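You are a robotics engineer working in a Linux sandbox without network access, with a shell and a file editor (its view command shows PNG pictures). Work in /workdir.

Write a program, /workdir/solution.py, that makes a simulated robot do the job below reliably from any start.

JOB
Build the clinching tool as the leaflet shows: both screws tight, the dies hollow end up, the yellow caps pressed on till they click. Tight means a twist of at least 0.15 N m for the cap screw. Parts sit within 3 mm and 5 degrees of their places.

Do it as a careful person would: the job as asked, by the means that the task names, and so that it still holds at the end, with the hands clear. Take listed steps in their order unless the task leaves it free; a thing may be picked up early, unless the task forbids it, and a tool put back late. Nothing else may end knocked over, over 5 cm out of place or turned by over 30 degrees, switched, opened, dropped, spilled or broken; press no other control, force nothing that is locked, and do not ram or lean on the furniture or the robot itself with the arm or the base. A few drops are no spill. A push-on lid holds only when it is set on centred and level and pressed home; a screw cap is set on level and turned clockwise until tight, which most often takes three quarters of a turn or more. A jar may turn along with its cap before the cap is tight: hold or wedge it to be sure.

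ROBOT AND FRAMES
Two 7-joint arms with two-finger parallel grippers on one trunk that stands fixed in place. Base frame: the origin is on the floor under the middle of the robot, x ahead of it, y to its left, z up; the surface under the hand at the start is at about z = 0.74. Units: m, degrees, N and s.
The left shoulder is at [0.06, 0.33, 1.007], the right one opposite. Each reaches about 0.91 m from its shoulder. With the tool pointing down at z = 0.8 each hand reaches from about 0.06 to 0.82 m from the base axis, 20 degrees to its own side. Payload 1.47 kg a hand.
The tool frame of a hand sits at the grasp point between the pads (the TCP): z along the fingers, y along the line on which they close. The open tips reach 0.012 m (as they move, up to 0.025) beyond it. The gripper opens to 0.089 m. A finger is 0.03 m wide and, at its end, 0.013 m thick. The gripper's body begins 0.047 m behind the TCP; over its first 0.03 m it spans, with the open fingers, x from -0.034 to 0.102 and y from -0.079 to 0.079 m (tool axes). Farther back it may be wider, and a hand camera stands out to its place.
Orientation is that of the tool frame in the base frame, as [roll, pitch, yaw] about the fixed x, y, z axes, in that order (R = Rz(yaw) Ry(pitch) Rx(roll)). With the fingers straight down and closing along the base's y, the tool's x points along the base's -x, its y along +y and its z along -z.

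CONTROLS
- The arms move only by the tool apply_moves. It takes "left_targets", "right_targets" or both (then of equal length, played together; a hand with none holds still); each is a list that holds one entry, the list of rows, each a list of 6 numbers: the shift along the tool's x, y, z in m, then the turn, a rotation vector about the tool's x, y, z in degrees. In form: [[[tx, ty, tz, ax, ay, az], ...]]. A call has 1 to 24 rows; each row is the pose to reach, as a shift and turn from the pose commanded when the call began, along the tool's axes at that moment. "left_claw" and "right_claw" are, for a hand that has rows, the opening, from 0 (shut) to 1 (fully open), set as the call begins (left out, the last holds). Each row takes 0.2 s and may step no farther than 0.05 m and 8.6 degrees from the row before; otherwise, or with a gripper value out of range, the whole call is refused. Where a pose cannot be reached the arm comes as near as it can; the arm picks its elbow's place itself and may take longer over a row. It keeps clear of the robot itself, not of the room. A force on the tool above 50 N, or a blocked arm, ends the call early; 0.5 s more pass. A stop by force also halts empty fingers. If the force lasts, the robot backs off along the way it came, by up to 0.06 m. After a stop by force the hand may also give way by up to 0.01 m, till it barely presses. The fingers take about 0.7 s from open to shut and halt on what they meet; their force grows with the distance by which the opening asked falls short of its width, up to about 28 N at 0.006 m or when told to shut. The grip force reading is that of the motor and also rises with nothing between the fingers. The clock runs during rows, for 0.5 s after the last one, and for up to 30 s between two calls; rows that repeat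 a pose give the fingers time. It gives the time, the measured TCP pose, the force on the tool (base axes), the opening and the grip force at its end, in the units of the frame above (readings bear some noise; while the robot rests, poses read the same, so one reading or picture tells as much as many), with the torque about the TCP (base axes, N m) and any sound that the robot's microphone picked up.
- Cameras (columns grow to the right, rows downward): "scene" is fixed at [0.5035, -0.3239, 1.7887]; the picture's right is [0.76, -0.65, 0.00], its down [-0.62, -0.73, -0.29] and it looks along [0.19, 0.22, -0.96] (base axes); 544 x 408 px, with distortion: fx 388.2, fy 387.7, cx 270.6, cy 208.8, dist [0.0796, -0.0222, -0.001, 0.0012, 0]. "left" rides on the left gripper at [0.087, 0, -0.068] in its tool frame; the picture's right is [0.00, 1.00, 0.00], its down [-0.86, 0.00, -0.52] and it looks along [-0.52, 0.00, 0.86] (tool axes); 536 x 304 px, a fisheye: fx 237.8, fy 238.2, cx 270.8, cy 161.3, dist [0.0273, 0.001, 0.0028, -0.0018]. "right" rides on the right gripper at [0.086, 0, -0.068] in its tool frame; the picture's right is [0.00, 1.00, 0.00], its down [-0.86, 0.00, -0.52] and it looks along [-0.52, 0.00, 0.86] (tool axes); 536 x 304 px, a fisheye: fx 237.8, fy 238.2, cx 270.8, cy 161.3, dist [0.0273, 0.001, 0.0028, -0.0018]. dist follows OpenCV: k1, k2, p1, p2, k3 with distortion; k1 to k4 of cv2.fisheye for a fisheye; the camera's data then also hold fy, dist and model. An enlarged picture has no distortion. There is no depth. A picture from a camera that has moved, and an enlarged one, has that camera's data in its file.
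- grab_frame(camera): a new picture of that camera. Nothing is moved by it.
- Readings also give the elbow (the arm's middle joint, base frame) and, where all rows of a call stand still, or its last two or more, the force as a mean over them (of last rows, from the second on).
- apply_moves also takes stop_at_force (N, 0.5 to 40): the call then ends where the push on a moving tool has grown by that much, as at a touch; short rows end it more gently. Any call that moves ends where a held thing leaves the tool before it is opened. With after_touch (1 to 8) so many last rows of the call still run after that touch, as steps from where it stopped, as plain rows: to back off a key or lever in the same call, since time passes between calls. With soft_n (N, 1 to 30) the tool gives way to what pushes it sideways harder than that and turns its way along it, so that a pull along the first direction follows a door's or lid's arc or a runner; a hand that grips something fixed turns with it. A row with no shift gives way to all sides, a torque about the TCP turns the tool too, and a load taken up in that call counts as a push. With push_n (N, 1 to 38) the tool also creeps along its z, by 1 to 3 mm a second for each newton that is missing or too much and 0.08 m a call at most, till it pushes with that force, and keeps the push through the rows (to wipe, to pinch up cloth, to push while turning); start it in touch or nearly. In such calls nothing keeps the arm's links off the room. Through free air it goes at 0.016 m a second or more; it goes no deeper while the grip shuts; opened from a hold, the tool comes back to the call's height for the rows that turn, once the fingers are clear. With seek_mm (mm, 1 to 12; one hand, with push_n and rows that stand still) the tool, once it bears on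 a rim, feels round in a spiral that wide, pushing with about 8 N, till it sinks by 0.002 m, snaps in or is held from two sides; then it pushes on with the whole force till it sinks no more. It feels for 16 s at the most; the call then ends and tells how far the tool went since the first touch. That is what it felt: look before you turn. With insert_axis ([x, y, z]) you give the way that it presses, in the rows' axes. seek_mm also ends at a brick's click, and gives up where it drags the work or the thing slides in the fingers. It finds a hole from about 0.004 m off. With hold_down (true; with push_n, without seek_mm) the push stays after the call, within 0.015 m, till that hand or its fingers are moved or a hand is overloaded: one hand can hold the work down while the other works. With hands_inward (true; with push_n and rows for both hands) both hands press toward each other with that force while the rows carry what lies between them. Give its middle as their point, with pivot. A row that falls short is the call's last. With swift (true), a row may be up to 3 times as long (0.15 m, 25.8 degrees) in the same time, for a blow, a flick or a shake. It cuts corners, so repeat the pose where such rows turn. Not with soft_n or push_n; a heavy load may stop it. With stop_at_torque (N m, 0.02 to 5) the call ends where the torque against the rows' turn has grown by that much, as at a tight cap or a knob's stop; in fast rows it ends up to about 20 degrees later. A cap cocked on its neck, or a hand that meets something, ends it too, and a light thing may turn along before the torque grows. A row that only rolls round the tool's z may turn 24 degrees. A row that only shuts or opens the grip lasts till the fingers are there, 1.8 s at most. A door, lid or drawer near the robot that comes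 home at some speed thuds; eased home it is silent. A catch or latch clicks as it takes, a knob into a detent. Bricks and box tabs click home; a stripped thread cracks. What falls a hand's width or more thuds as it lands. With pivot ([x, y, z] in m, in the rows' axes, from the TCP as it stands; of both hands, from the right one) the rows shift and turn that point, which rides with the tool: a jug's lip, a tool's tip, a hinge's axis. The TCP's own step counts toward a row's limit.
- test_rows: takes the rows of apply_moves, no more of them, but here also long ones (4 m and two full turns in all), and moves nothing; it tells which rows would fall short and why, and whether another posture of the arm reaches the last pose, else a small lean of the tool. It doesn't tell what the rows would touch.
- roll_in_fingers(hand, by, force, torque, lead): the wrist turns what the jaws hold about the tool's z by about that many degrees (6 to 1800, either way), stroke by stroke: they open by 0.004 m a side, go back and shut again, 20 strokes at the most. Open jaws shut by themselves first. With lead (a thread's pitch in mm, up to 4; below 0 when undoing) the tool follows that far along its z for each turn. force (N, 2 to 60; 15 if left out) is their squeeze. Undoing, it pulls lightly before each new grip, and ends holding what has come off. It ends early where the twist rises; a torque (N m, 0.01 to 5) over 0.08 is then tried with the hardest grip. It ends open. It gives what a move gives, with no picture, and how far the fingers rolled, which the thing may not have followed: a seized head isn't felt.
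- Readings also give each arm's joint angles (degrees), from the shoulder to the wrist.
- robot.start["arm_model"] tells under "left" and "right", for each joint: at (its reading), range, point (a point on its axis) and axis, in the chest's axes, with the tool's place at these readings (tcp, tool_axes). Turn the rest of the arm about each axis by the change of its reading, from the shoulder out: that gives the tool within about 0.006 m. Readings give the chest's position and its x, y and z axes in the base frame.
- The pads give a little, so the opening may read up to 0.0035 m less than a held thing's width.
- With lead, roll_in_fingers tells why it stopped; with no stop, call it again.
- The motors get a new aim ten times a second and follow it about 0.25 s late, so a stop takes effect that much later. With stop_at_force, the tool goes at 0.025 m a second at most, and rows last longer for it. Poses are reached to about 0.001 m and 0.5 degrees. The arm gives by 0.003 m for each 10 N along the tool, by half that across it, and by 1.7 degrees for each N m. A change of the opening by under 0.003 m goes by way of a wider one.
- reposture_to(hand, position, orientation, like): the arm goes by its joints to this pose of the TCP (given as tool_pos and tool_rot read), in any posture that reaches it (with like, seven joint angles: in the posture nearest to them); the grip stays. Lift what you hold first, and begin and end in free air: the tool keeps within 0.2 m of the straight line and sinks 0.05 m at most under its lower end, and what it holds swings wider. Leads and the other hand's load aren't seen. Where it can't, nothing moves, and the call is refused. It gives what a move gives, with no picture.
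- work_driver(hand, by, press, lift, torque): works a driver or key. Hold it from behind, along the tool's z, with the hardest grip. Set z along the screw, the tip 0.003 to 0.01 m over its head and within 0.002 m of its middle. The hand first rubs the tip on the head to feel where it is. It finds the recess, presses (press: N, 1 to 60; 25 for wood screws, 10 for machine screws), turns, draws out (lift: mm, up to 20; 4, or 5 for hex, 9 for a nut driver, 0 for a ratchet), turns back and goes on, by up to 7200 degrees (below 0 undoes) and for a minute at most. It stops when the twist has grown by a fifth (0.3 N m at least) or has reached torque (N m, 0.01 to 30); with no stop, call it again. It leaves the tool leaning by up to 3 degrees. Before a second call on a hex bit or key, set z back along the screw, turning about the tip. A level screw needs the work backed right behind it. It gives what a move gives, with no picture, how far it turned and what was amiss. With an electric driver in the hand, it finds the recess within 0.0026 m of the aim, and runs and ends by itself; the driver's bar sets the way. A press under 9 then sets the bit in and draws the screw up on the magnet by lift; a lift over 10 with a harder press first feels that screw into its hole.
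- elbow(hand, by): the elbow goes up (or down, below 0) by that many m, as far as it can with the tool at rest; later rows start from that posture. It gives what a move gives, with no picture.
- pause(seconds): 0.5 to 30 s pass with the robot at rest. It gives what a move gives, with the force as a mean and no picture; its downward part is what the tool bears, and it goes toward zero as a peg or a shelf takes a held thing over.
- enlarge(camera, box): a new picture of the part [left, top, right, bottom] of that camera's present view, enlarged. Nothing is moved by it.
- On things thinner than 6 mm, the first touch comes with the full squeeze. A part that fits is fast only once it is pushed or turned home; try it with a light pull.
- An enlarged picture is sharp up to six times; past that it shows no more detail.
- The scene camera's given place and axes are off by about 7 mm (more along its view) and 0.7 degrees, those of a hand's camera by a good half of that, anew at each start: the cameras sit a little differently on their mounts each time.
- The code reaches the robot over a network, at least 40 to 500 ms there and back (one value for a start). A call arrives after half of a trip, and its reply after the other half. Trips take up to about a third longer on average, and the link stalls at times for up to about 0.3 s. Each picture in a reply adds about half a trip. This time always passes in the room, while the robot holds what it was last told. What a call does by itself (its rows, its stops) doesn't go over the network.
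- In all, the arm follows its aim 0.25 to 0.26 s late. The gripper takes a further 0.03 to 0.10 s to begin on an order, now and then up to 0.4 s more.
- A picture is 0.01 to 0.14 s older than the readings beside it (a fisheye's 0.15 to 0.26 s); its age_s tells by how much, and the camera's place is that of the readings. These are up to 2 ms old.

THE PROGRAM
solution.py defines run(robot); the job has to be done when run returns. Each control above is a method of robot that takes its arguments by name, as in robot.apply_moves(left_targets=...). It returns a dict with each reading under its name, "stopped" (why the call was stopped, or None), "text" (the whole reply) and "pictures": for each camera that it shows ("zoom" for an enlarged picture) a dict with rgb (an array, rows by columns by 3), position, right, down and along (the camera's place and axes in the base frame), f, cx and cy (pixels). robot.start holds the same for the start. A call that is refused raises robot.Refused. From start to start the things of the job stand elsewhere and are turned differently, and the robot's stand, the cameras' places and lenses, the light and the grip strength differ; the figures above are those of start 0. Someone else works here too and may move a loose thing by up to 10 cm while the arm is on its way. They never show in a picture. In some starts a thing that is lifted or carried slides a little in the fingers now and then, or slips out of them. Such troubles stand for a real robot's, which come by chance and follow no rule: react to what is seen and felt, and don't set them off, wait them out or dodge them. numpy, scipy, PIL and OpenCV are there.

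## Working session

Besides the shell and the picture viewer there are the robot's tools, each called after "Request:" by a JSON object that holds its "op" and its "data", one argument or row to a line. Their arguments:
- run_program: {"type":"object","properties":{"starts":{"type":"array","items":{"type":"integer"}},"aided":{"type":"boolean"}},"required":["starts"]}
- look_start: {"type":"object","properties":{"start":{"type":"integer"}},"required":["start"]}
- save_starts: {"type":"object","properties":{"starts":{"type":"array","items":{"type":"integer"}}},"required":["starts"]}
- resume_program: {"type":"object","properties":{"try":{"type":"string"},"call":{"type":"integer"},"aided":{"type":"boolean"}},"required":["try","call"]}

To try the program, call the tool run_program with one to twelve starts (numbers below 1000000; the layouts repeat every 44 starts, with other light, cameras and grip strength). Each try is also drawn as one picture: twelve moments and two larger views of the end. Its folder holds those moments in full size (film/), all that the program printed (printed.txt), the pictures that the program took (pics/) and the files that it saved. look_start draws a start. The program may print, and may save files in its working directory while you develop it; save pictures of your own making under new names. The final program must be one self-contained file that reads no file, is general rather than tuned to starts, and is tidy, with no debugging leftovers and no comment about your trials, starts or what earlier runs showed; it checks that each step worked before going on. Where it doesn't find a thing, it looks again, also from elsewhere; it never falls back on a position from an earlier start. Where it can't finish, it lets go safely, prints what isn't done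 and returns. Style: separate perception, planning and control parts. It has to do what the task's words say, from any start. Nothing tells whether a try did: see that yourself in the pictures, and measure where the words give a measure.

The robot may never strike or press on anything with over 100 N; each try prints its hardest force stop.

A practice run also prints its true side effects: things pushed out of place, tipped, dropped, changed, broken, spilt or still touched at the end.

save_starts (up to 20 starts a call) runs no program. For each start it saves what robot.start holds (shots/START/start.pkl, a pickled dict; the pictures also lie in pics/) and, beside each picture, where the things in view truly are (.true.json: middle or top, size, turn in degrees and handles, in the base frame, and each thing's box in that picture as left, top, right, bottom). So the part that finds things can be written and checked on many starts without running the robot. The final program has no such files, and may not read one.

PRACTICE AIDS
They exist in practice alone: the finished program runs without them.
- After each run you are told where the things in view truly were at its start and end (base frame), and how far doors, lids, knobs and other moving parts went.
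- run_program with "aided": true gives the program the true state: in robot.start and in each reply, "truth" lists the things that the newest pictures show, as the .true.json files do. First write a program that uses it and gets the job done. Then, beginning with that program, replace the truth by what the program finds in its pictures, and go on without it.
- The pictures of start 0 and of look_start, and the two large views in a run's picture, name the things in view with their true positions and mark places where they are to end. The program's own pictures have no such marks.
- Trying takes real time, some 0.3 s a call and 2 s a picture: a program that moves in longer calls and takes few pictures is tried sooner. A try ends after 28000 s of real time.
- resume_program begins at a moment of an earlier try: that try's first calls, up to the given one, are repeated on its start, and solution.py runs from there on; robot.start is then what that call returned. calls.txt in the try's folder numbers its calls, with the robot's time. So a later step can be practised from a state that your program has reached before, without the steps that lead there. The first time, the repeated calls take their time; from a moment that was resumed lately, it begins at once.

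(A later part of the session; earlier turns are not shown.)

```bash
cd /workdir; sed -n 301,600p src/c_perception.py; cat src/d_bench.py
```

```text
        strange.extend(view.labels[halo][over_bench] != TABLE)
    return 1 - max(np.sum(strange) / (len(strange) + 50) - 0.12, 0) / 0.6


def table_outline(views):
    """The corners of the bench top, in the plan."""
    x, y = np.meshgrid(np.arange(0.1, 1.4, 0.01), np.arange(-1, 1, 0.01))
    grid = np.dstack([x, y, np.full(x.shape, TABLE_HEIGHT)])
    green = np.zeros(x.shape, np.uint8)
    for view in views:
        pixels = view.project(grid)
        solid = cv2.morphologyEx(np.uint8(view.labels == TABLE), cv2.MORPH_OPEN, np.ones((7, 7), np.uint8))
        green |= view.at(solid, pixels) & view.contains(pixels)
    _, patches, sizes, _ = cv2.connectedComponentsWithStats(green)
    largest = 1 + np.argmax(sizes[1:, cv2.CC_STAT_AREA])
    return cv2.convexHull(cv2.boxPoints(cv2.minAreaRect(grid[patches == largest, :2].astype(np.float32))))[:, 0].astype(float)


def inside(outline, points):
    """How far within a convex outline the points lie, in the plan."""
    inward = unit(np.roll(outline, -1, 0) - outline)[:, ::-1] * [-1, 1]
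    return np.min(points[..., :2] @ inward.T - np.sum(outline * inward, 1), -1)


def resting(kind, roll, yaws, level):
    """Poses of a thing that lies on a level surface, with its middle over the frame's origin."""
    poses = turn("z", yaws) @ turn("x", roll)
    lift = level - mapped(turn("x", roll), kind.shape.hull)[:, 2].min()
    return shifted(poses, lift * UP - mapped(poses, kind.shape.centre) * [1, 1, 0])


class Clues:
    """The pixels that may show one more thing of a kind, on a level or at any height.
    Those behind which it may hide, and those beyond the bench, say nothing."""

    def __init__(self, kind, views, known, outline, level=np.inf):
        self.views, self.layers = views, []
        self.doubt = 0.1 if level < np.inf else 0.6         # counts like so many pictures against
        for view in views:
            plain = [thing for thing in known if thing.kind.deck and view.contains(view.project(thing.centre), -400)]
            alike = view.silhouette([thing for thing in plain if thing.kind.colours[0] in kind.colours], 3)
            hidden = view.silhouette(plain, 3, level + 0.005) | view.silhouette([view.fingers, *set(known) - set(plain)], 3)
            likely = np.isin(view.labels, kind.colours) & ~alike
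            strange = grown(view.edges[..., 0] > 0.7, 1) & ~view.drawing(plain, 3)
            if GREY in kind.colours:
                likely |= strange
            if kind.holds:      # in front of what has its colour, only edges give it away
                width = int(kind.holds[0].width / 2 * view.focal / (view.pose[2, 3] - TABLE_HEIGHT))
                likely |= alike & closed(strange, width)
                hidden |= view.beyond(outline)
            self.layers.append(np.where(hidden, np.nan, closed(likely, 2)).astype(np.float32))

    def agreement(self, spots, offsets):
        """For each spot and each set of offsets from it, the share of those points that the clues bear out."""
        votes, voters = np.zeros((2, len(spots), offsets.shape[-3]))
        for view, layer in zip(self.views, self.layers):
            within = view.contains(view.project(spots), -20)
            pixels = view.project(spots[within, None, None] + (offsets if offsets.ndim == 3 else offsets[within]))
            vote = np.where(view.contains(pixels), view.at(layer, pixels), np.nan)
            votes[within] += np.nansum(vote, -1)
            voters[within] += np.isfinite(vote).sum(-1)
        return votes / (voters + self.doubt * offsets.shape[-2])

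    def spots(self, height, pitch, where, least):
        """The points of a level grid on which most of the pictures agree."""
        spots = np.concatenate([view.on_plane(np.argwhere(layer == 1)[:, ::-1], height)
                                for view, layer in zip(self.views, self.layers)])
        cells = np.unique(np.round(spots[:, :2] / pitch) @ [1, 1j])
        spots = np.c_[cells.real * pitch, cells.imag * pitch, np.full(len(cells), height)]
        spots = spots[where(spots)]
        return spots[self.agreement(spots, np.zeros((1, 1, 3)))[:, 0] > least]


def guesses_at_rest(kind, clues, where, level):
    """Sets of poses at rest on a surface, at which the top of a thing of a kind would cover the clues."""
    shape = kind.shape
    pitch = np.clip(shape.radius / 22, 0.002, 0.014)
    for roll in kind.rolls:
        span = 360 if roll % 180 else kind.period or 1
        stances = resting(kind, roll, np.arange(0, span, np.degrees(2 * pitch / shape.radius)), level)
        sky = axes(stances[0]).T @ UP
        tops = kind.coat[(kind.coat[:, 1] @ sky > 0.5) & ~shape.hides(kind.coat[:, 0], 1000 * sky), 0]
        tops = mapped(stances, tops[np.linspace(0, len(tops) - 1, 13).astype(int)])
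        anchors = tops[:, np.argmin(np.linalg.norm(tops[0, :, :2], axis=1))]
        spots = clues.spots(anchors[0, 2], pitch, where, 0.6)
        spots = spots[::len(spots) * len(stances) // 150000 + 1]
        hull = mapped(stances[0], shape.hull)
        compass = mapped(turn("z", np.arange(0, 360, 45)), [1, 0, 0])
        beside = compass * (np.max(hull @ compass.T, 0)[:, None] + 0.012) + hull[:, 2].mean() * UP
        cover = clues.agreement(spots, tops - anchors[:, None]).ravel()
        margin = clues.agreement(spots, mapped(stances @ inverse(stances[0]), beside) - anchors[:, None]).ravel()
        best = np.argsort(0.5 * margin - cover)[:4000]
        spot, stance = np.divmod(best[cover[best] > 0.45], len(stances))
        if len(spot):
            yield shifted(stances[stance], spots[spot] - anchors[stance])


def guesses_anyhow(kind, clues, where):
    """Sets of poses of any slant and height at which a thing of a kind would fill the clues, bred from random ones."""
    shape, chance = kind.shape, np.random.default_rng(0)
    pitch = np.clip(shape.radius / 10, 0.003, 0.008)
    spots = np.concatenate([clues.spots(TABLE_HEIGHT + rise, pitch, where, 0.63)
                            for rise in np.arange(0.005, 0.11 + shape.radius, pitch)])
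    if not len(spots):
        return
    skin = kind.coat[chance.choice(len(kind.coat), 24, replace=False)]
    body, halo = skin[:, 0] - 0.002 * skin[:, 1], skin[:, 0] + 0.01 * skin[:, 1]
    poses = frame(chance.choice(spots, 15000), Rotation.random(15000, chance).as_matrix()) @ frame(-chance.choice(body, 15000))
    for spread in 1, 0.6, 0.35, 0.2:
        centres = mapped(poses, shape.centre)
        samples = np.stack([mapped(poses, body), mapped(poses, halo)], 1)
        merit = clues.agreement(centres, samples - centres[:, None, None]) @ [1, -0.5]
        merit -= 100 * np.maximum(TABLE_HEIGHT - np.minimum(samples[:, 0, :, 2].min(1), poses[:, 2, 3]), 0)
        best = np.argsort(-merit)[:2000]
        merit = merit[best] + rough_scores(kind, poses[best], clues.views, 5)
        parents = poses[best[peaks(merit, mapped(poses[best], shape.hull[[0, -1]]).reshape(-1, 6), spread * shape.radius / 4, 60)]]
        poses = np.repeat(parents, 100, 0)
        twists = chance.normal(size=(len(poses), 6)) * spread * np.repeat([0.002 + shape.radius / 12, 12], 3)
        centres = mapped(poses, shape.centre)
        poses = shifted(frame(axes=rotation(twists[:, 3:]) @ axes(poses)) @ frame(-shape.centre), centres + twists[:, :3])
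    yield poses


def peaks(scores, places, apart, count):
    """The indices of the best scores whose places are some way apart."""
    scores, chosen = scores.copy(), []
    while len(chosen) < count and scores.max() > -np.inf:
        chosen.append(np.argmax(scores))
        scores[np.linalg.norm(places - places[chosen[-1]], axis=1) < apart] = -np.inf
    return chosen


def rested(thing, level):
    """The pose nearest to a thing's own in which it lies still on a level surface."""
    up, rolls = axes(thing.pose).T @ UP, np.radians(thing.kind.rolls)
    side = unit(up * [not thing.kind.period, 1, 0] + [0, 1e-6, 0])
    ups = np.outer(np.sin(rolls), side) + np.outer(np.cos(rolls), UP)
    pose = twisted(thing.pose, np.r_[0, 0, 0, swing(axes(thing.pose) @ ups[np.argmax(ups @ up)], UP)], thing.centre)
    return shifted(pose, (level - mapped(pose, thing.kind.shape.hull)[:, 2].min()) * UP)


def end_for_end(thing):
    return Thing(thing.kind, thing.pose @ frame(2 * thing.kind.shape.centre) @ turn("x", 180))


def faced(thing, views, others):
    """A die or a cap, or the same end for end if the pictures of its ends show the hollow in the other one."""
    def net(thing):
        score, shown = support(thing, views, others)
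        return (score - 0.45) * shown

    views = [view for view in views if abs(z_axis(thing.pose) @ unit(origin(view.pose) - thing.centre)) > 0.55]
    return end_for_end(thing) if thing.kind in (DIE, CAP) and net(end_for_end(thing)) > net(thing) + 0.04 else thing


def slide(thing, views, others, level):
    """A copy of a thing, laid on a surface and fitted there."""
    thing = Thing(thing.kind, rested(thing, level))
    reach = max(0.002, thing.kind.shape.radius / 30)
    climb(thing, views, [reach, reach, 0, 0, 0, np.degrees(reach / thing.kind.shape.radius)], 120, (5, 3, 1.5))
    refine(thing, views, others, [0.005, 0.005, 1e-5, 0.001, 0.001, 10], (3, 2, 2))
    return faced(thing, views, others)


def loosen(thing, views, others):
    """A copy of a thing, fitted with its height and its slant left free."""
    radius, results = thing.kind.shape.radius, []
    sway = min(10, np.degrees(0.012 / radius))
    for reach, blurs in (0.4, (1.5, 1.5, 1.5)), (1, (5, 5, 3, 3, 1.5)):
        free = Thing(thing.kind, thing.pose)
        climb(free, views, reach * np.array([0.002, 0.002, 0.001 + radius / 20, sway, sway, 3]), 300, blurs)
        refine(free, views, others, [0.005, 0.005, 0.003, sway, sway, 10], (3, 2, 2))
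        results.append((evidence(free, views, others), free))
    return faced(ranked(results)[0][1], views, others)


def settle(thing, views, others, level):
    """The best fit near a rough pose: at rest on the surface, the other way round, or leaning on something."""
    merit = partial(evidence, views=views, others=others)
    best = slide(thing, views, others, level)
    if thing.kind in (SCREW, PILLAR):
        best = max(best, slide(end_for_end(best), views, others, level), key=merit)
    if thing.kind.holds and len(views) > 1:
        free = loosen(thing if merit(thing) > 0.8 * merit(best) else best, views, others)
        if merit(free) > 1.1 * merit(best):
            return free
    return best


def showing(views, thing):
    near = [view for view in views if view.contains(view.project(thing.centre), -40)]
    return near[::len(near) // 7 + 1]


def rated(thing, views, known, outline):
    """How credible a thing is that has just been found, and the thing."""
    near = showing(views, thing)
    score, shown = support(thing, near, known)
    if thing.kind.holds:
        score *= min(1, shown / 0.5) * isolation(thing, near, known, outline) * possibility(thing, known)
        score *= inside(outline, mapped(thing.pose, thing.kind.balance * UP)) > -0.01
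    return score, thing


def shortlist(kind, guesses, views, count):
    """The things, some from each set of poses, that match the edges best."""
    rough = []
    for poses in guesses:
        scores = rough_scores(kind, poses, views, 3 if kind.shape.radius > 0.04 else 1.5)
        rough += [(scores[best], Thing(kind, poses[best]))
                  for best in peaks(scores, mapped(poses, kind.shape.centre), 0.25 * kind.shape.radius, count)]
    rough = ranked(rough)[:count + 2 * len(kind.rolls)]
    return [thing for score, thing in rough if score > max(0.05, 0.4 * rough[0][0])]


def search_at_rest(kind, views, known, outline, where, level):
    """The most credible thing of a kind on a level surface, rated."""
    views = [view for view in views if where(view.footprint(level)).any()]
    if not views:
        return 0.0, None
    guesses = guesses_at_rest(kind, Clues(kind, views, known, outline, level), where, level)
    rough = ranked(rated(slide(thing, showing(views, thing), known, level), views, known, outline)
                   for thing in shortlist(kind, guesses, views, 4))
    results = [(0.0, None)]
    for _, thing in rough[:4]:
        if results[-1][0] < SURE:
            results.append(rated(settle(thing, showing(views, thing), known, level), views, known, outline))
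    return ranked(results)[0]


def search_anyhow(kind, views, known, outline, where):
    """The most credible thing of a kind that leans on others or is stuck in them, rated."""
    rough = shortlist(kind, guesses_anyhow(kind, Clues(kind, views, known, outline), where), views, 6)
    if kind in (SCREW, PILLAR):
        rough += [end_for_end(thing) for thing in rough[:3]]
    fits = [loosen(thing, showing(views, thing), known) for thing in rough]
    return ranked([(0.0, None)] + [rated(thing, views, known, outline) for thing in fits])[0]


def ranked(scored):
    return sorted(scored, key=lambda entry: -entry[0])


def calibrate(base, views, others, passes):
    """Finds the base's pose and how each camera truly sits, from views of the base from several places."""
    cameras = list(dict.fromkeys(view.camera for view in views))
    prior = np.diag(np.r_[0.02, 0.02, 0.00002, 0.01, 0.01, 5, np.tile([0.004] * 3 + [0.4] * 3, len(cameras))] ** -2.0)
    for reaches in passes:
        mounts = [np.r_[origin(camera.mount), rotation_vector(axes(camera.mount))] for camera in cameras]
        normal, target = prior.copy(), -prior @ np.concatenate([np.zeros(6), *mounts])
        for view in views:
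            seen = Thing(BASE, base.pose)
            information = refine(seen, [view], others, [0.01, 0.01, 0.01, 1.5, 1.5, 3], reaches)
            if quality(seen, [view], others) < 0.45:
                continue
            offset = np.r_[seen.centre - base.centre, rotation_vector(axes(seen.pose) @ axes(base.pose).T)]
            # A camera that sits otherwise than assumed shows the base moved the opposite way.
            lever = np.radians(np.cross(np.eye(3), base.centre - origin(view.pose))).T
            mounting = np.block([[np.eye(3), lever], [np.zeros((3, 3)), np.eye(3)]]) @ np.kron(np.eye(2), axes(view.pose))
            design = np.zeros((6, len(prior)))
            column = 6 + 6 * cameras.index(view.camera)
            design[:, :6], design[:, column:column + 6] = np.eye(6), -mounting
            jitter = mounting @ np.diag(np.repeat([0.00015, 0.02], 3) ** 2) @ mounting.T
            weight = information @ np.linalg.inv(np.eye(6) + jitter @ information)
            normal += design.T @ weight @ design
            target += design.T @ weight @ offset
        step = np.linalg.solve(normal, target)
        base.pose = twisted(base.pose, step[:6], base.centre)
        for camera, change in zip(cameras, step[6:].reshape(-1, 6)):
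            camera.mount = camera.mount @ frame(change[:3], rotation(change[3:]))


class Bench:
    """What is known of the things on the bench."""

    def __init__(self, outline, things=()):
        self.outline, self.things = outline, list(things)
        self.vacancy = None         # the seat that is being filled, as the thing that belongs there

    def all(self, kind):
        return [thing for thing in self.things if thing.kind is kind]

    def others(self, *things):
        return [thing for thing in self.things if thing not in things]

    def covers(self, spots):
        return inside(self.outline, spots) > 0.005

    def surfaces(self):
        """The levels on which things can lie, each with a test of which spots it covers."""
        yield TABLE_HEIGHT, self.covers
        for thing in self.things:
            deck = thing.kind.deck
            if deck and deck.half[2] > 0.004 and tilt(thing.pose) < 3:
                back = inverse(thing.pose @ deck.pose)
                yield (mapped(thing.pose, deck.hull)[:, 2].max(),
                       lambda spots, back=back, half=deck.half: np.all(abs(mapped(back, spots))[..., :2] < half[:2], -1))

    def candidates(self, kind, views, hint):
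        """Things of a kind that the pictures may show, rated; the plainer explanations first."""
        if self.vacancy and self.vacancy.kind is kind and (seen := self.find_on_seat(kind, self.vacancy.pose, views)):
            yield quality(seen, views, self.things) - 0.15, seen
        for level, where in self.surfaces():
            yield search_at_rest(kind, views, self.things, self.outline, where, level)
            if not kind.holds:
                return
        if hint:
            score, thing = rated(loosen(hint, views, self.things), views, self.things, self.outline)
            yield 0.9 * score, thing
        score, thing = search_anyhow(kind, views, self.things, self.outline, self.covers)
        yield 0.85 * score, thing

    def discover(self, kind, views, hint=None):
        """Looks in the pictures for one more thing of a kind, and notes it."""
        best, found = LIKELY, None
        for score, thing in self.candidates(kind, views, hint):
            if score > best:
                best, found = score, thing
            if best > SURE:
                break
        if found:
            found.doubtful = best < SURE or tilt(found.pose) > 60 or support(found, showing(views, found), self.things)[1] < 1.5
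            self.things.append(found)
        return found

    def complete(self, views, kinds=KINDS):
        """Looks in the pictures for all that is missing."""
        for kind in kinds:
            while len(self.all(kind)) < kind.count and self.discover(kind, views):
                pass

    def level_under(self, thing):
        foot = thing.hull[:, 2].min()
        return max([TABLE_HEIGHT] + [level for level, where in self.surfaces() if level < foot + 0.005 and where(thing.centre)])

    def track(self, thing, views):
        """Fits a thing anew where it was. False if the pictures say that it is not there."""
        others, level = self.others(thing), self.level_under(thing)
        if rows_needed(thing.pose, rested(thing, level), 0.0035, 0.5) > 1:      # it leans on or stands in something
            score, seen = refit(thing, views, others, [(thing.pose, [0.001, 0.001, 0.0005, 1, 1, 2], 0)])
        else:
            score, seen = refit(thing, views, others, [(rested(thing, level), [0.003, 0.003, 1e-5, 0.001, 0.001, 5], 0)])
            if score < SURE:
                afresh = settle(thing, views, others, level)
                if quality(afresh, views, others) > score + 0.05:
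                    score, seen = quality(afresh, views, others), afresh
        if score > POSSIBLE:
            thing.pose = faced(seen, views, others).pose
        return score > POSSIBLE

    def find_on_seat(self, kind, seat, views, *ignored):
        """The thing of a kind that is on a seat or stuck over it, if the pictures show one."""
        others, spread = self.others(*ignored), [0.003 if kind is BLOCK else 0.0003, 0.0003, 0.004, 0.3, 0.3, 1]
        seeds = [(shifted(seat, rise * UP), spread, 0.04 * bool(rise)) for rise in (0, -0.003, 0.003, 0.006, 0.01, 0.015)]
        score, seen = refit(Thing(kind, seat), views, others, seeds, seat)
        return faced(seen, views, others) if score > LIKELY else None

    def question(self, views):
        """Marks the loose things that the pictures contradict."""
        for thing in self.things:
            score, shown = support(thing, views, self.others(thing))
            thing.doubtful |= thing.loose and shown > 0.5 and score < LIKELY


def fit_in_hand(thing, view, others):
    """Finds where a held thing sits in the fingers, between which it may have slid down or turned."""
    across, down = view.tool[:3, 1], way_in(view.tool)
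    pads = frame(mapped(view.tool, 0.018 * UP), np.stack([np.cross(across, down), across, down], 1))
    slips = [(frame((0, 0, slid)), 0.04) for slid in (0.003, -0.003, 0.006, 0.01, 0.015)]
    slips += [(frame((aside, 0, 0)), 0.08 + 20 * abs(aside)) for aside in (0.003, -0.003, 0.006, -0.006, 0.01, -0.01)]
    slips += [(turn("y", pitch), 0.06) for pitch in (5, -5, 12, -12, 25, -25)]
    firm, sliding = ([0.0004, 0.0003, play, 0.3, 2, 0.5] for play in (0.001, 0.003))
    seeds = [(thing.pose, firm, 0)] + [(pads @ slip @ inverse(pads) @ thing.pose, sliding, cost) for slip, cost in slips]
    if thing.kind.period:
        seeds += [(pose, firm, 0.06) for pose in thing.pose @ turn("z", [5, -5, 12, -12, 21, -21, 30, -30])]
    score, seen = refit(thing, [view], others, seeds, pads)
    if score > POSSIBLE:
        thing.pose = seen.pose
    return score
```

```bash
cd /workdir; cat src/e_planning.py
```

```text
# ======================================================================================
# Planning: where a hand can go, how it takes hold of a thing, and from where it looks
# ======================================================================================

JAW_PLAY = 0.006            # between an open pad and the thing
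HEADROOM = 0.02
MOST_LEAN, MOST_SPIN = 56, 140


class Relief:
    """The heights of the bench and its things on a grid. What is above it can be lowered straight to there."""

    CELL, CORNER, SIZE = 0.002, np.array([0.0, -1.0]), np.array([700, 1000])

    def __init__(self, things):
        self.things = things
        self.height = np.full(self.SIZE, TABLE_HEIGHT, np.float32)
        self._widened = {}
        for thing in things:
            low, high = self._cells(thing.hull.min(0) - self.CELL), self._cells(thing.hull.max(0) + self.CELL) + 1
            window = self.height[low[0]:high[0], low[1]:high[1]]
            plan = (np.indices(window.shape).reshape(2, -1).T + low) * self.CELL + self.CORNER
            back = inverse(thing.pose)
            floor, sky = mapped(back, np.c_[plan, np.zeros(len(plan))]), mapped(back, thing.centre + 1000 * UP)
            for solid in thing.kind.shape.solids:
                enter, leave = solid.crossing(floor, sky, -0.0002)
                np.maximum(window, np.where(leave > enter, leave * (1000 + thing.centre[2]), 0).reshape(window.shape), out=window)

    def _cells(self, points):
        return np.clip((points[..., :2] - self.CORNER) / self.CELL + 0.5, 0, self.SIZE - 1).astype(np.int32)

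    def lift(self, points, margin):
        """By how much each set of points must rise to clear all that is within a margin beside it."""
        if margin not in self._widened:
            size = 2 * round(margin / self.CELL) + 1
            self._widened[margin] = cv2.dilate(self.height, cv2.getStructuringElement(cv2.MORPH_ELLIPSE, (size, size)))
        cells = self._cells(points)
        return np.max(self._widened[margin][cells[..., 0], cells[..., 1]] - points[..., 2], -1)

    def free_radius(self, spots):
        cells = self._cells(spots)
        distance = cv2.distanceTransform(np.uint8(self.height < TABLE_HEIGHT + 0.001), cv2.DIST_L2, 5)
        return distance[cells[..., 0], cells[..., 1]] * self.CELL


@lru_cache(maxsize=None)
def probes(width):
    """Points on a gripper that is open for a width: on its pads, on its knuckles and on the rest."""
    gap = min(width + 2 * JAW_PLAY, FULL_GAP)
    boxes = gripper(gap)
    pads = np.concatenate([box.creases(0.004)[:, 0] for box in boxes[:2]])
    pads = pads[pads[:, 2] > fingertip(gap) - 0.025] + (fingertip(width) - fingertip(gap)) * UP
    knuckles, body = (np.concatenate([part(spacing)[:, 0] for box in group for part in (box.creases, box.skin)])
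                      for group, spacing in ((boxes[:4], 0.012), (boxes[4:], 0.024)))
    return pads, knuckles[knuckles[:, 2] < fingertip(gap) - 0.02], body


class Reach:
    """What one arm can reach with its elbow up."""

    def __init__(self, shoulder):
        self.shoulder = shoulder
        self.refused = []           # poses of the tool that the robot said it would fall short of

    def wrist(self, tools):
        """Where the wrist joint is, and how far the hand is spun from pointing its camera outward."""
        along = z_axis(tools)
        back = origin(tools) - 0.247 * along
        outward = unit((back - self.shoulder) * [1, 1, 0])
        outward = unit(outward - along * np.sum(outward * along, -1, keepdims=True))
        return back - 0.076 * outward, heading(np.einsum("...i,...ij->...j", outward, axes(tools)))

    def strain(self, tools, rise=0.0):
        """How awkward poses are, also when raised somewhat; infinite where they are out of reach."""
        wrist, spin = self.wrist(tools)
        lean = angle(z_axis(tools), -UP)
        spans = np.stack([np.linalg.norm(wrist + up * UP - self.shoulder, axis=-1) for up in (0, rise)])
        near, far = spans.min(0), spans.max(0)
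        cost = (lean / 30) ** 2 + 0.4 * (spin / 100) ** 2 + (np.maximum(far - 0.59, 0) + np.maximum(0.2 - near, 0)) / 0.04
        possible = (lean < MOST_LEAN) & (abs(spin) < MOST_SPIN) & (near > 0.115) & (far < 0.634)
        for pose in self.refused:
            alike = np.einsum("...ij,ij->...", axes(tools), axes(pose)) > 1 + 2 * np.cos(np.radians(25))
            possible &= ~alike | (np.linalg.norm(origin(tools) - origin(pose), axis=-1) > 0.1)
        return np.where(possible, cost, np.inf)

    def bulk(self, tools, width):
        """Points on the gripper's body and under the wrist."""
        housing = np.concatenate([0.055 * circle(0.055, 0.025) - 0.03 * UP, 0.03 * circle(0.03, 0.025) - 0.06 * UP])
        return np.concatenate([mapped(tools, probes(width)[2]), self.wrist(tools)[0][..., None, :] + housing], -2)

    def course(self, start, end):
        """Poses on an arc round the shoulder, a row apart, that keep the hand's spin within its range."""
        def polar(tool):
            offset = origin(tool) - self.shoulder
            local = axes(turn("z", -heading(offset)) @ tool)
            lean = swing(-UP, local[:, 2])
            return np.r_[heading(offset), np.hypot(*offset[:2]), tool[2, 3], heading(rotation(-lean) @ local[:, 0]), lean]

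        def poses(count):
            values = np.linspace(polar(start), polar(end), count + 1)
            local = frame(values[:, 1:3] @ [[1, 0, 0], [0, 0, 1]], rotation(values[:, 4:])) @ turn("z", values[:, 3])
            return shifted(turn("z", values[:, 0]) @ local @ turn("x", 180), self.shoulder * [1, 1, 0])

        fine = poses(40)
        return poses(max(1, int(np.ceil(40 * rows_needed(fine[:-1], fine[1:]).max()))))

    def flight(self, relief, start, end, width, load=None):
        """A course that keeps above everything. The load is a cloud of points in the tool's axes."""
        poses = self.course(start, end)
        points = [self.bulk(poses, width)] + [mapped(poses, part) for part in (*probes(width)[:2], load) if part is not None]
        points = np.concatenate(points, 1)
        lifts = relief.lift(points, 0.026)
        for thing in relief.things:
            if thing.loose:     # it may have been moved since it was seen
                near = np.linalg.norm((points - thing.centre)[..., :2], axis=-1) < 0.1 + thing.kind.shape.radius / 2
                lifts = np.maximum(lifts, np.max(np.where(near, thing.hull[:, 2].max() - points[..., 2] - 0.01, -1), 1))
        needed = poses[:, 2, 3] + np.maximum(lifts + HEADROOM, 0)
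        poses[:, 2, 3] = np.minimum(np.maximum.accumulate(needed), np.maximum.accumulate(needed[::-1])[::-1])
        return np.concatenate([poses, end[None]])


def rows_needed(start, end, stride=0.042, sweep=7.6):
    turned = np.linalg.norm(rotation_vector(axes(inverse(start) @ end)), axis=-1)
    return np.maximum(np.linalg.norm(origin(end) - origin(start), axis=-1) / stride, turned / sweep)


SIGHT = unit(np.array([-0.37, 0.0, 0.93]))      # the middle of the camera's view past the open fingers


def viewpoints(reach, relief, start, point, distance, direction=-UP, spin=None):
    """Poses for a look at a point, roughly along a direction, with their costs; the best first."""
    spins, tilts, ranges = (a.ravel() for a in np.meshgrid(np.arange(-120, 121, 20), np.arange(-40, 56, 8), [1, 1.2, 1.45]))
    tools = turn("z", heading(point - reach.shoulder) + spins) @ turn("x", 180) @ turn("y", tilts)
    sight = axes(tools) @ SIGHT
    tools = shifted(tools, point - distance * ranges[:, None] * sight - axes(tools) @ CAMERA_PLACE)
    points = np.concatenate([reach.bulk(tools, FULL_GAP), mapped(tools, probes(FULL_GAP)[0])], 1)
    cost = 0.5 * reach.strain(tools) + angle(sight, direction) / 12 + 4 * (ranges - 1)
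    cost += rows_needed(start, tools) / 25 if spin is None else abs(spins - spin) / 25
    cost[relief.lift(points, 0.026) > -HEADROOM] = np.inf
    return [(cost[i], tools[i]) for i in np.argsort(cost) if np.isfinite(cost[i])]


@dataclass
class Grasps:
    """Ways to hold a kind of thing, one per row."""
    tools: np.ndarray           # the tool's pose in the thing's axes
    widths: np.ndarray
    bearings: np.ndarray        # how long a stretch of it lies well within the pads
    levers: np.ndarray          # from the middle of that stretch to the centre of gravity, in the tool's axes

    def __getitem__(self, index):
        return Grasps(self.tools[index], self.widths[index], self.bearings[index], self.levers[index])


@lru_cache(maxsize=None)
def grasps_of(kind):
    found = []
    cloud = kind.shape.cloud[::len(kind.shape.cloud) // 500 + 1].astype(np.float32)
    for hold in kind.holds:
        tip, length = fingertip(hold.width), hold.top - hold.bottom
        heights = hold.bottom + length * ticks(length, max(0.004, length / 7))
        pitch, height, across, depth = (a.ravel() for a in np.meshgrid(
            np.arange(-170, 181, 10), heights, [-0.011, -0.005, 0, 0.005, 0.011], [0.003, 0.006, 0.0095]))
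        tools = frame(np.outer(height, UP)) @ turn("y", pitch) @ turn("x", 180) @ frame(np.c_[-across, 0 * across, depth - tip])
        line = mapped(inverse(tools), np.outer(hold.bottom + length * ticks(length, 0.001), UP))
        within = np.minimum(PAD_WIDTH / 2 - abs(line[..., 0]), PAD_LENGTH / 2 - abs(line[..., 2] - tip + PAD_LENGTH / 2))
        share = np.clip(within / 0.004, 0, 1)
        bearings = share.mean(1) * length * (2 if hold.flat else 1)
        middles = np.sum(share[..., None] * line, 1) / share.sum(1, keepdims=True)
        for base in hold.frames:
            back = inverse(base @ tools)
            x, y, z = np.moveaxis(mapped(back.astype(np.float32), cloud), -1, 0)
            fouled = ((abs(y) > hold.width / 2 + 0.001) & (abs(x) < PAD_WIDTH / 2 + 0.003) & (z < tip + 0.003)) | (z < -0.038)
            keep = ~fouled.any(1) & (bearings > 0.0024)
            levers = mapped(back, kind.balance * UP) - middles
            found.append([(base @ tools)[keep], np.full(keep.sum(), hold.width), bearings[keep], levers[keep]])
    return Grasps(*map(np.concatenate, zip(*found)))


def twins(kind, pose):
    """The poses in which a thing looks the same and that differ for a hand."""
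    if kind.period:
        return pose @ turn("z", np.arange(0, 360, kind.period))
    if abs(z_axis(pose)[2]) > 0.9:
        return pose @ turn("z", np.arange(0, 360, 30))
    return pose @ turn("z", heading(axes(pose).T @ UP) + np.array([0, 180]))


def grasp_costs(reach, relief, kind, grasps, poses, rise, slack=0.0):
    """The cost of each grasp (rows) on a thing in each of some poses (columns); infinite where it won't do."""
    tools = poses @ grasps.tools[:, None]
    cost = reach.strain(tools, rise)
    torque = kind.weight * abs(np.einsum("gi,gpi->gp", np.cross(grasps.levers, [0, 1, 0]), tools[..., 2, :3]))
    cost += (torque / (6 * grasps.bearings[:, None])) ** 2 + 2 * tools[..., 2, 1] ** 2
    for width in np.unique(grasps.widths):
        pads, knuckles, _ = probes(width)
        live = np.nonzero(np.isfinite(cost) & (grasps.widths == width)[:, None])
        lift = relief.lift(mapped(tools[live].astype(np.float32), pads.astype(np.float32)), 0.002)
        cost[live] += np.where(lift < slack - 0.0012, 400 * np.maximum(lift + 0.004, 0), np.inf)
        live = np.nonzero(np.isfinite(cost) & (grasps.widths == width)[:, None])
        for chunk in zip(*(np.array_split(index, len(index) // 1000 + 1) for index in live)):
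            placed = tools[chunk].astype(np.float32)
            fingers, bulk = mapped(placed, knuckles.astype(np.float32)), reach.bulk(placed, width)
            tight = np.maximum(relief.lift(fingers, 0.004), relief.lift(bulk, 0.012)) > slack - 0.004
            close = np.maximum(relief.lift(fingers, 0.012), relief.lift(bulk, 0.026)) > -0.01
            cost[chunk] += np.where(tight, np.inf, 1.0 * close)
    return cost


def holding_costs(grasps):
    """Firm grasps with the thing on the tool's axis cost least."""
    return 0.012 / np.minimum(grasps.bearings, 0.03) + 25 * abs(origin(inverse(grasps.tools))[:, 0] * z_axis(grasps.tools)[:, 2] ** 8)


def staging_poses(reaches, relief, outline, thing, rolls):
    """Poses on free spots of the bench in which a thing may be set down."""
    x, y = np.meshgrid(np.arange(0.25, 0.9, 0.02), np.arange(-0.7, 0.7, 0.02))
    spots = np.c_[x.ravel(), y.ravel(), np.zeros(x.size)]
    room = np.minimum(relief.free_radius(spots), inside(outline, spots) - 0.02) - thing.kind.shape.radius
    spots, room = spots[room > 0.015], room[room > 0.015]
    if not len(spots):
        return
    distances = np.stack([np.linalg.norm((spots - reach.shoulder)[:, :2], axis=1) for reach in reaches])
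    stretch = (np.maximum(abs(distances - 0.5) - 0.08, 0) / 0.07) ** 2
    crowding = 40 * np.maximum(0.1 - room, 0)
    errand = 2 * np.linalg.norm((spots - thing.centre)[:, :2], axis=1)
    for index in sorted({np.argmin(crowding + stretch.sum(0)), *np.argmin(crowding + errand + stretch, 1)}):
        for roll in rolls:
            yaws = np.arange(0, 360 if roll else thing.kind.period or 1, 45)
            yield from shifted(resting(thing.kind, roll, yaws, TABLE_HEIGHT), spots[index])


@dataclass
class Move:
    """A pick and a place by one arm."""
    cost: float
    arm: int = 0
    grasp: Grasps = None
    pick: np.ndarray = None     # the tool's pose
    goal: np.ndarray = None     # the thing's pose at the end
    seated: bool = False        # the goal is its seat, not a stop on the way


def plan_move(reaches, bench, thing, seat=None, slack=0.0):
    """The next move that takes a thing toward a seat or, without one, out of the way."""
    kind, grasps, relief = thing.kind, grasps_of(thing.kind), Relief(bench.others(thing))

    def end(pose, slack=0.0):
        poses = twins(kind, pose)
        costs = np.stack([grasp_costs(reach, relief, kind, grasps, poses, 0.06, slack) for reach in reaches])
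        return costs.min(2), poses[costs.argmin(2)]

    def cheapest(first, last, seated):
        costs = first[0] + last[0] + holding_costs(grasps)
        best = np.unravel_index(costs.argmin(), costs.shape)
        grasp = grasps[best[1]]
        return Move(costs[best], best[0], grasp, first[1][best] @ grasp.tools, last[1][best], seated)

    here, there = end(thing.pose), None if seat is None else end(seat, slack)
    moves = [cheapest(here, there, True) if there else Move(np.inf)]
    if moves[0].cost > 6 and np.isfinite(here[0]).any():
        for pose in staging_poses(reaches, relief, bench.outline, thing, kind.stages):
            stage = end(pose)
            onward = cheapest(stage, there, True).cost if there else tilt(pose) / 30
            if tilt(pose) < tilt(thing.pose) - 20:
                onward = min(onward, 30 + tilt(pose))
            moves.append(cheapest(here, stage, False))
            moves[-1].cost += onward + 3
    return min(moves, key=lambda move: move.cost)


def find_obstacle(reaches, bench, thing, seat, slack):
    """A loose thing that keeps another from being taken to its seat; the other itself if there is none."""
    def distance(other):
        gaps = np.linalg.norm(other.hull[:, None, :2] - np.r_[thing.hull, [origin(seat)]][:, :2], axis=-1)
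        return gaps.min()

    near = sorted((other for other in bench.others(thing) if other.loose and other.kind is not KEY), key=distance)
    for count, other in enumerate(near[:4], 1):
        if distance(other) > 0.12:
            break
        if np.isfinite(plan_move(reaches, Bench(bench.outline, bench.others(*near[:count])), thing, seat, slack).cost):
            return other
    return thing


def plan_setting_down(reach, bench, thing, grasp, rolls):
    """Poses in which a thing that is held can be set down, the best first."""
    relief = Relief(bench.others(thing))
    poses = [twin for pose in staging_poses([reach], relief, bench.outline, thing, rolls) for twin in twins(thing.kind, pose)]
    costs = grasp_costs(reach, relief, thing.kind, grasp, np.reshape(poses, (-1, 4, 4)), 0.06)[0]
    return [poses[i] for i in np.argsort(costs) if np.isfinite(costs[i])]


def presses_on(thing):
    """Ways to set the shut fingertips on a thing's top, as grasps of no width."""
    cloud = mapped(thing.pose, thing.kind.shape.cloud)
    off_balance = np.linalg.norm((cloud - mapped(thing.pose, thing.kind.balance * UP))[:, :2], axis=1)
    top = cloud[np.argmax(cloud[:, 2] - 0.1 * off_balance)]
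    spins, leans = (a.ravel() for a in np.meshgrid(np.arange(0, 360, 15), [-40, -25, -10, 0, 10, 25, 40]))
    edges = np.outer(np.sign(leans), [-0.013, 0, 0]) + fingertip(0) * UP
    tools = frame(top) @ turn("z", spins) @ turn("x", 180) @ turn("y", leans) @ frame(-edges)
    return Grasps(inverse(thing.pose) @ tools, np.zeros(len(tools)), np.ones(len(tools)), np.zeros((len(tools), 3)))


def plan_drag(reaches, bench, thing):
    """A stroke of the fingertips on a thing's top that draws it to where it is easier to grip."""
    kind, relief, presses = thing.kind, Relief(bench.others(thing)), presses_on(thing)
    cloud, moves = mapped(thing.pose, kind.shape.cloud), [Move(np.inf)]
    for shift in np.concatenate([length * circle(length, 1) for length in (0.02, 0.04, 0.07)]):
        poses = shifted(thing.pose, np.outer(np.linspace(0, 1, 5), shift))
        rubs = relief.lift(mapped(poses, kind.shape.cloud), 0)
        if rubs.max() > max(rubs[0], 0) + 0.002 or inside(bench.outline, cloud + shift).min() < 0.04:
            continue
        costs = np.stack([grasp_costs(reach, relief, kind, presses, poses, 0.04).max(1) for reach in reaches])
        if np.isfinite(costs.min()):
            arm, best = np.unravel_index(costs.argmin(), costs.shape)
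            gripping = min(grasp_costs(reach, relief, kind, grasps_of(kind), twins(kind, poses[-1]), 0.06).min()
                           for reach in reaches)
            crowding = np.mean([relief.lift((cloud + shift)[:, None], margin) > 0.003 for margin in (0.012, 0.026)])
            moves.append(Move(costs.min() + min(gripping, 30) + 10 * crowding, arm, presses[best],
                              thing.pose @ presses.tools[best], poses[-1]))
    return min(moves, key=lambda move: move.cost)


STROKE_STEP = 20


def stroke_costs(reach, relief, grasps, head, least=4):
    """The key's poses round a screw head, clockwise, and the costs (grasp, first pose, length) of strokes."""
    poses = frame(head) @ turn("z", -np.arange(0, 360, STROKE_STEP))
    single = grasp_costs(reach, relief, KEY, grasps, poses, 0.03)
    worst = np.maximum.accumulate(np.stack([np.roll(single, -k, 1) for k in range(13)], -1), -1)
    worst[..., :least] = np.inf
    return poses, worst - 0.15 * np.arange(13)


def plan_key(reaches, bench, key, heads):
    """The arm and the grip on the key's handle with which it can be turned in each of the heads.
    The hand's camera should see the tip past the handle."""
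    grasps, relief, poses = grasps_of(KEY), Relief(bench.others(key)), twins(KEY, key.pose)
    grasps = grasps[(grasps.widths == KEY.holds[0].width) & (angle(z_axis(grasps.tools), -UP) < 25)]
    crossings = [KEY.shape.solids[1].crossing(mapped(grasps.tools, CAMERA_PLACE), height * UP, 0) for height in (0.01, 0.02, 0.03)]
    hidden = [4, 2, 0.5] @ np.array([leave > enter for enter, leave in crossings])
    costs = np.stack([grasp_costs(reach, relief, KEY, grasps, poses, 0.07) + (holding_costs(grasps) + hidden)[:, None]
                      + sum(stroke_costs(reach, relief, grasps, head)[1].min((1, 2)) for head in heads)[:, None]
                      for reach in reaches])
    arm, grasp, twin = np.unravel_index(costs.argmin(), costs.shape)
    return Move(costs.min(), arm, grasps[grasp], poses[twin] @ grasps.tools[grasp], poses[twin], True)


def aligned(thing, goal):
    """The goal, for a round thing spun so that it takes the least turning to get there."""
    if thing.kind.period:
        return goal
    return frame(origin(goal), rotation(swing(z_axis(thing.pose), z_axis(goal))) @ axes(thing.pose))


def aligned_twin(thing, goal):
    """Of a goal and its twin, the one that is turned most like the thing."""
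    return min(twins(thing.kind, goal), key=lambda twin: angle(twin[:3, 0], thing.pose[:3, 0]))


def way_in(tool):
    """The direction in which an open hand comes down on a thing: downward, but along the pads."""
    return unit(tool[:3, 1] * tool[2, 1] - UP)


def stand_off(tool, grasp, thing, relief, headroom=0.025):
    """The pose over a grasp at which the open pads are above the thing and all that is near them.
    Pads that are under an overhang of the thing come and go along the tool's axis."""
    pads, back, way = mapped(tool, probes(grasp.widths)[0]), inverse(thing.pose), way_in(tool)
    if thing.kind.shape.hides(mapped(back, pads), mapped(back, origin(tool) - way)).any():
        way = z_axis(tool) / -tool[2, 2]
    return shifted(tool, -way * (max(relief.lift(pads, 0.014), 0.03) + headroom))


def jaw_gap(grasp):
    return grasp.widths + 2 * JAW_PLAY
```

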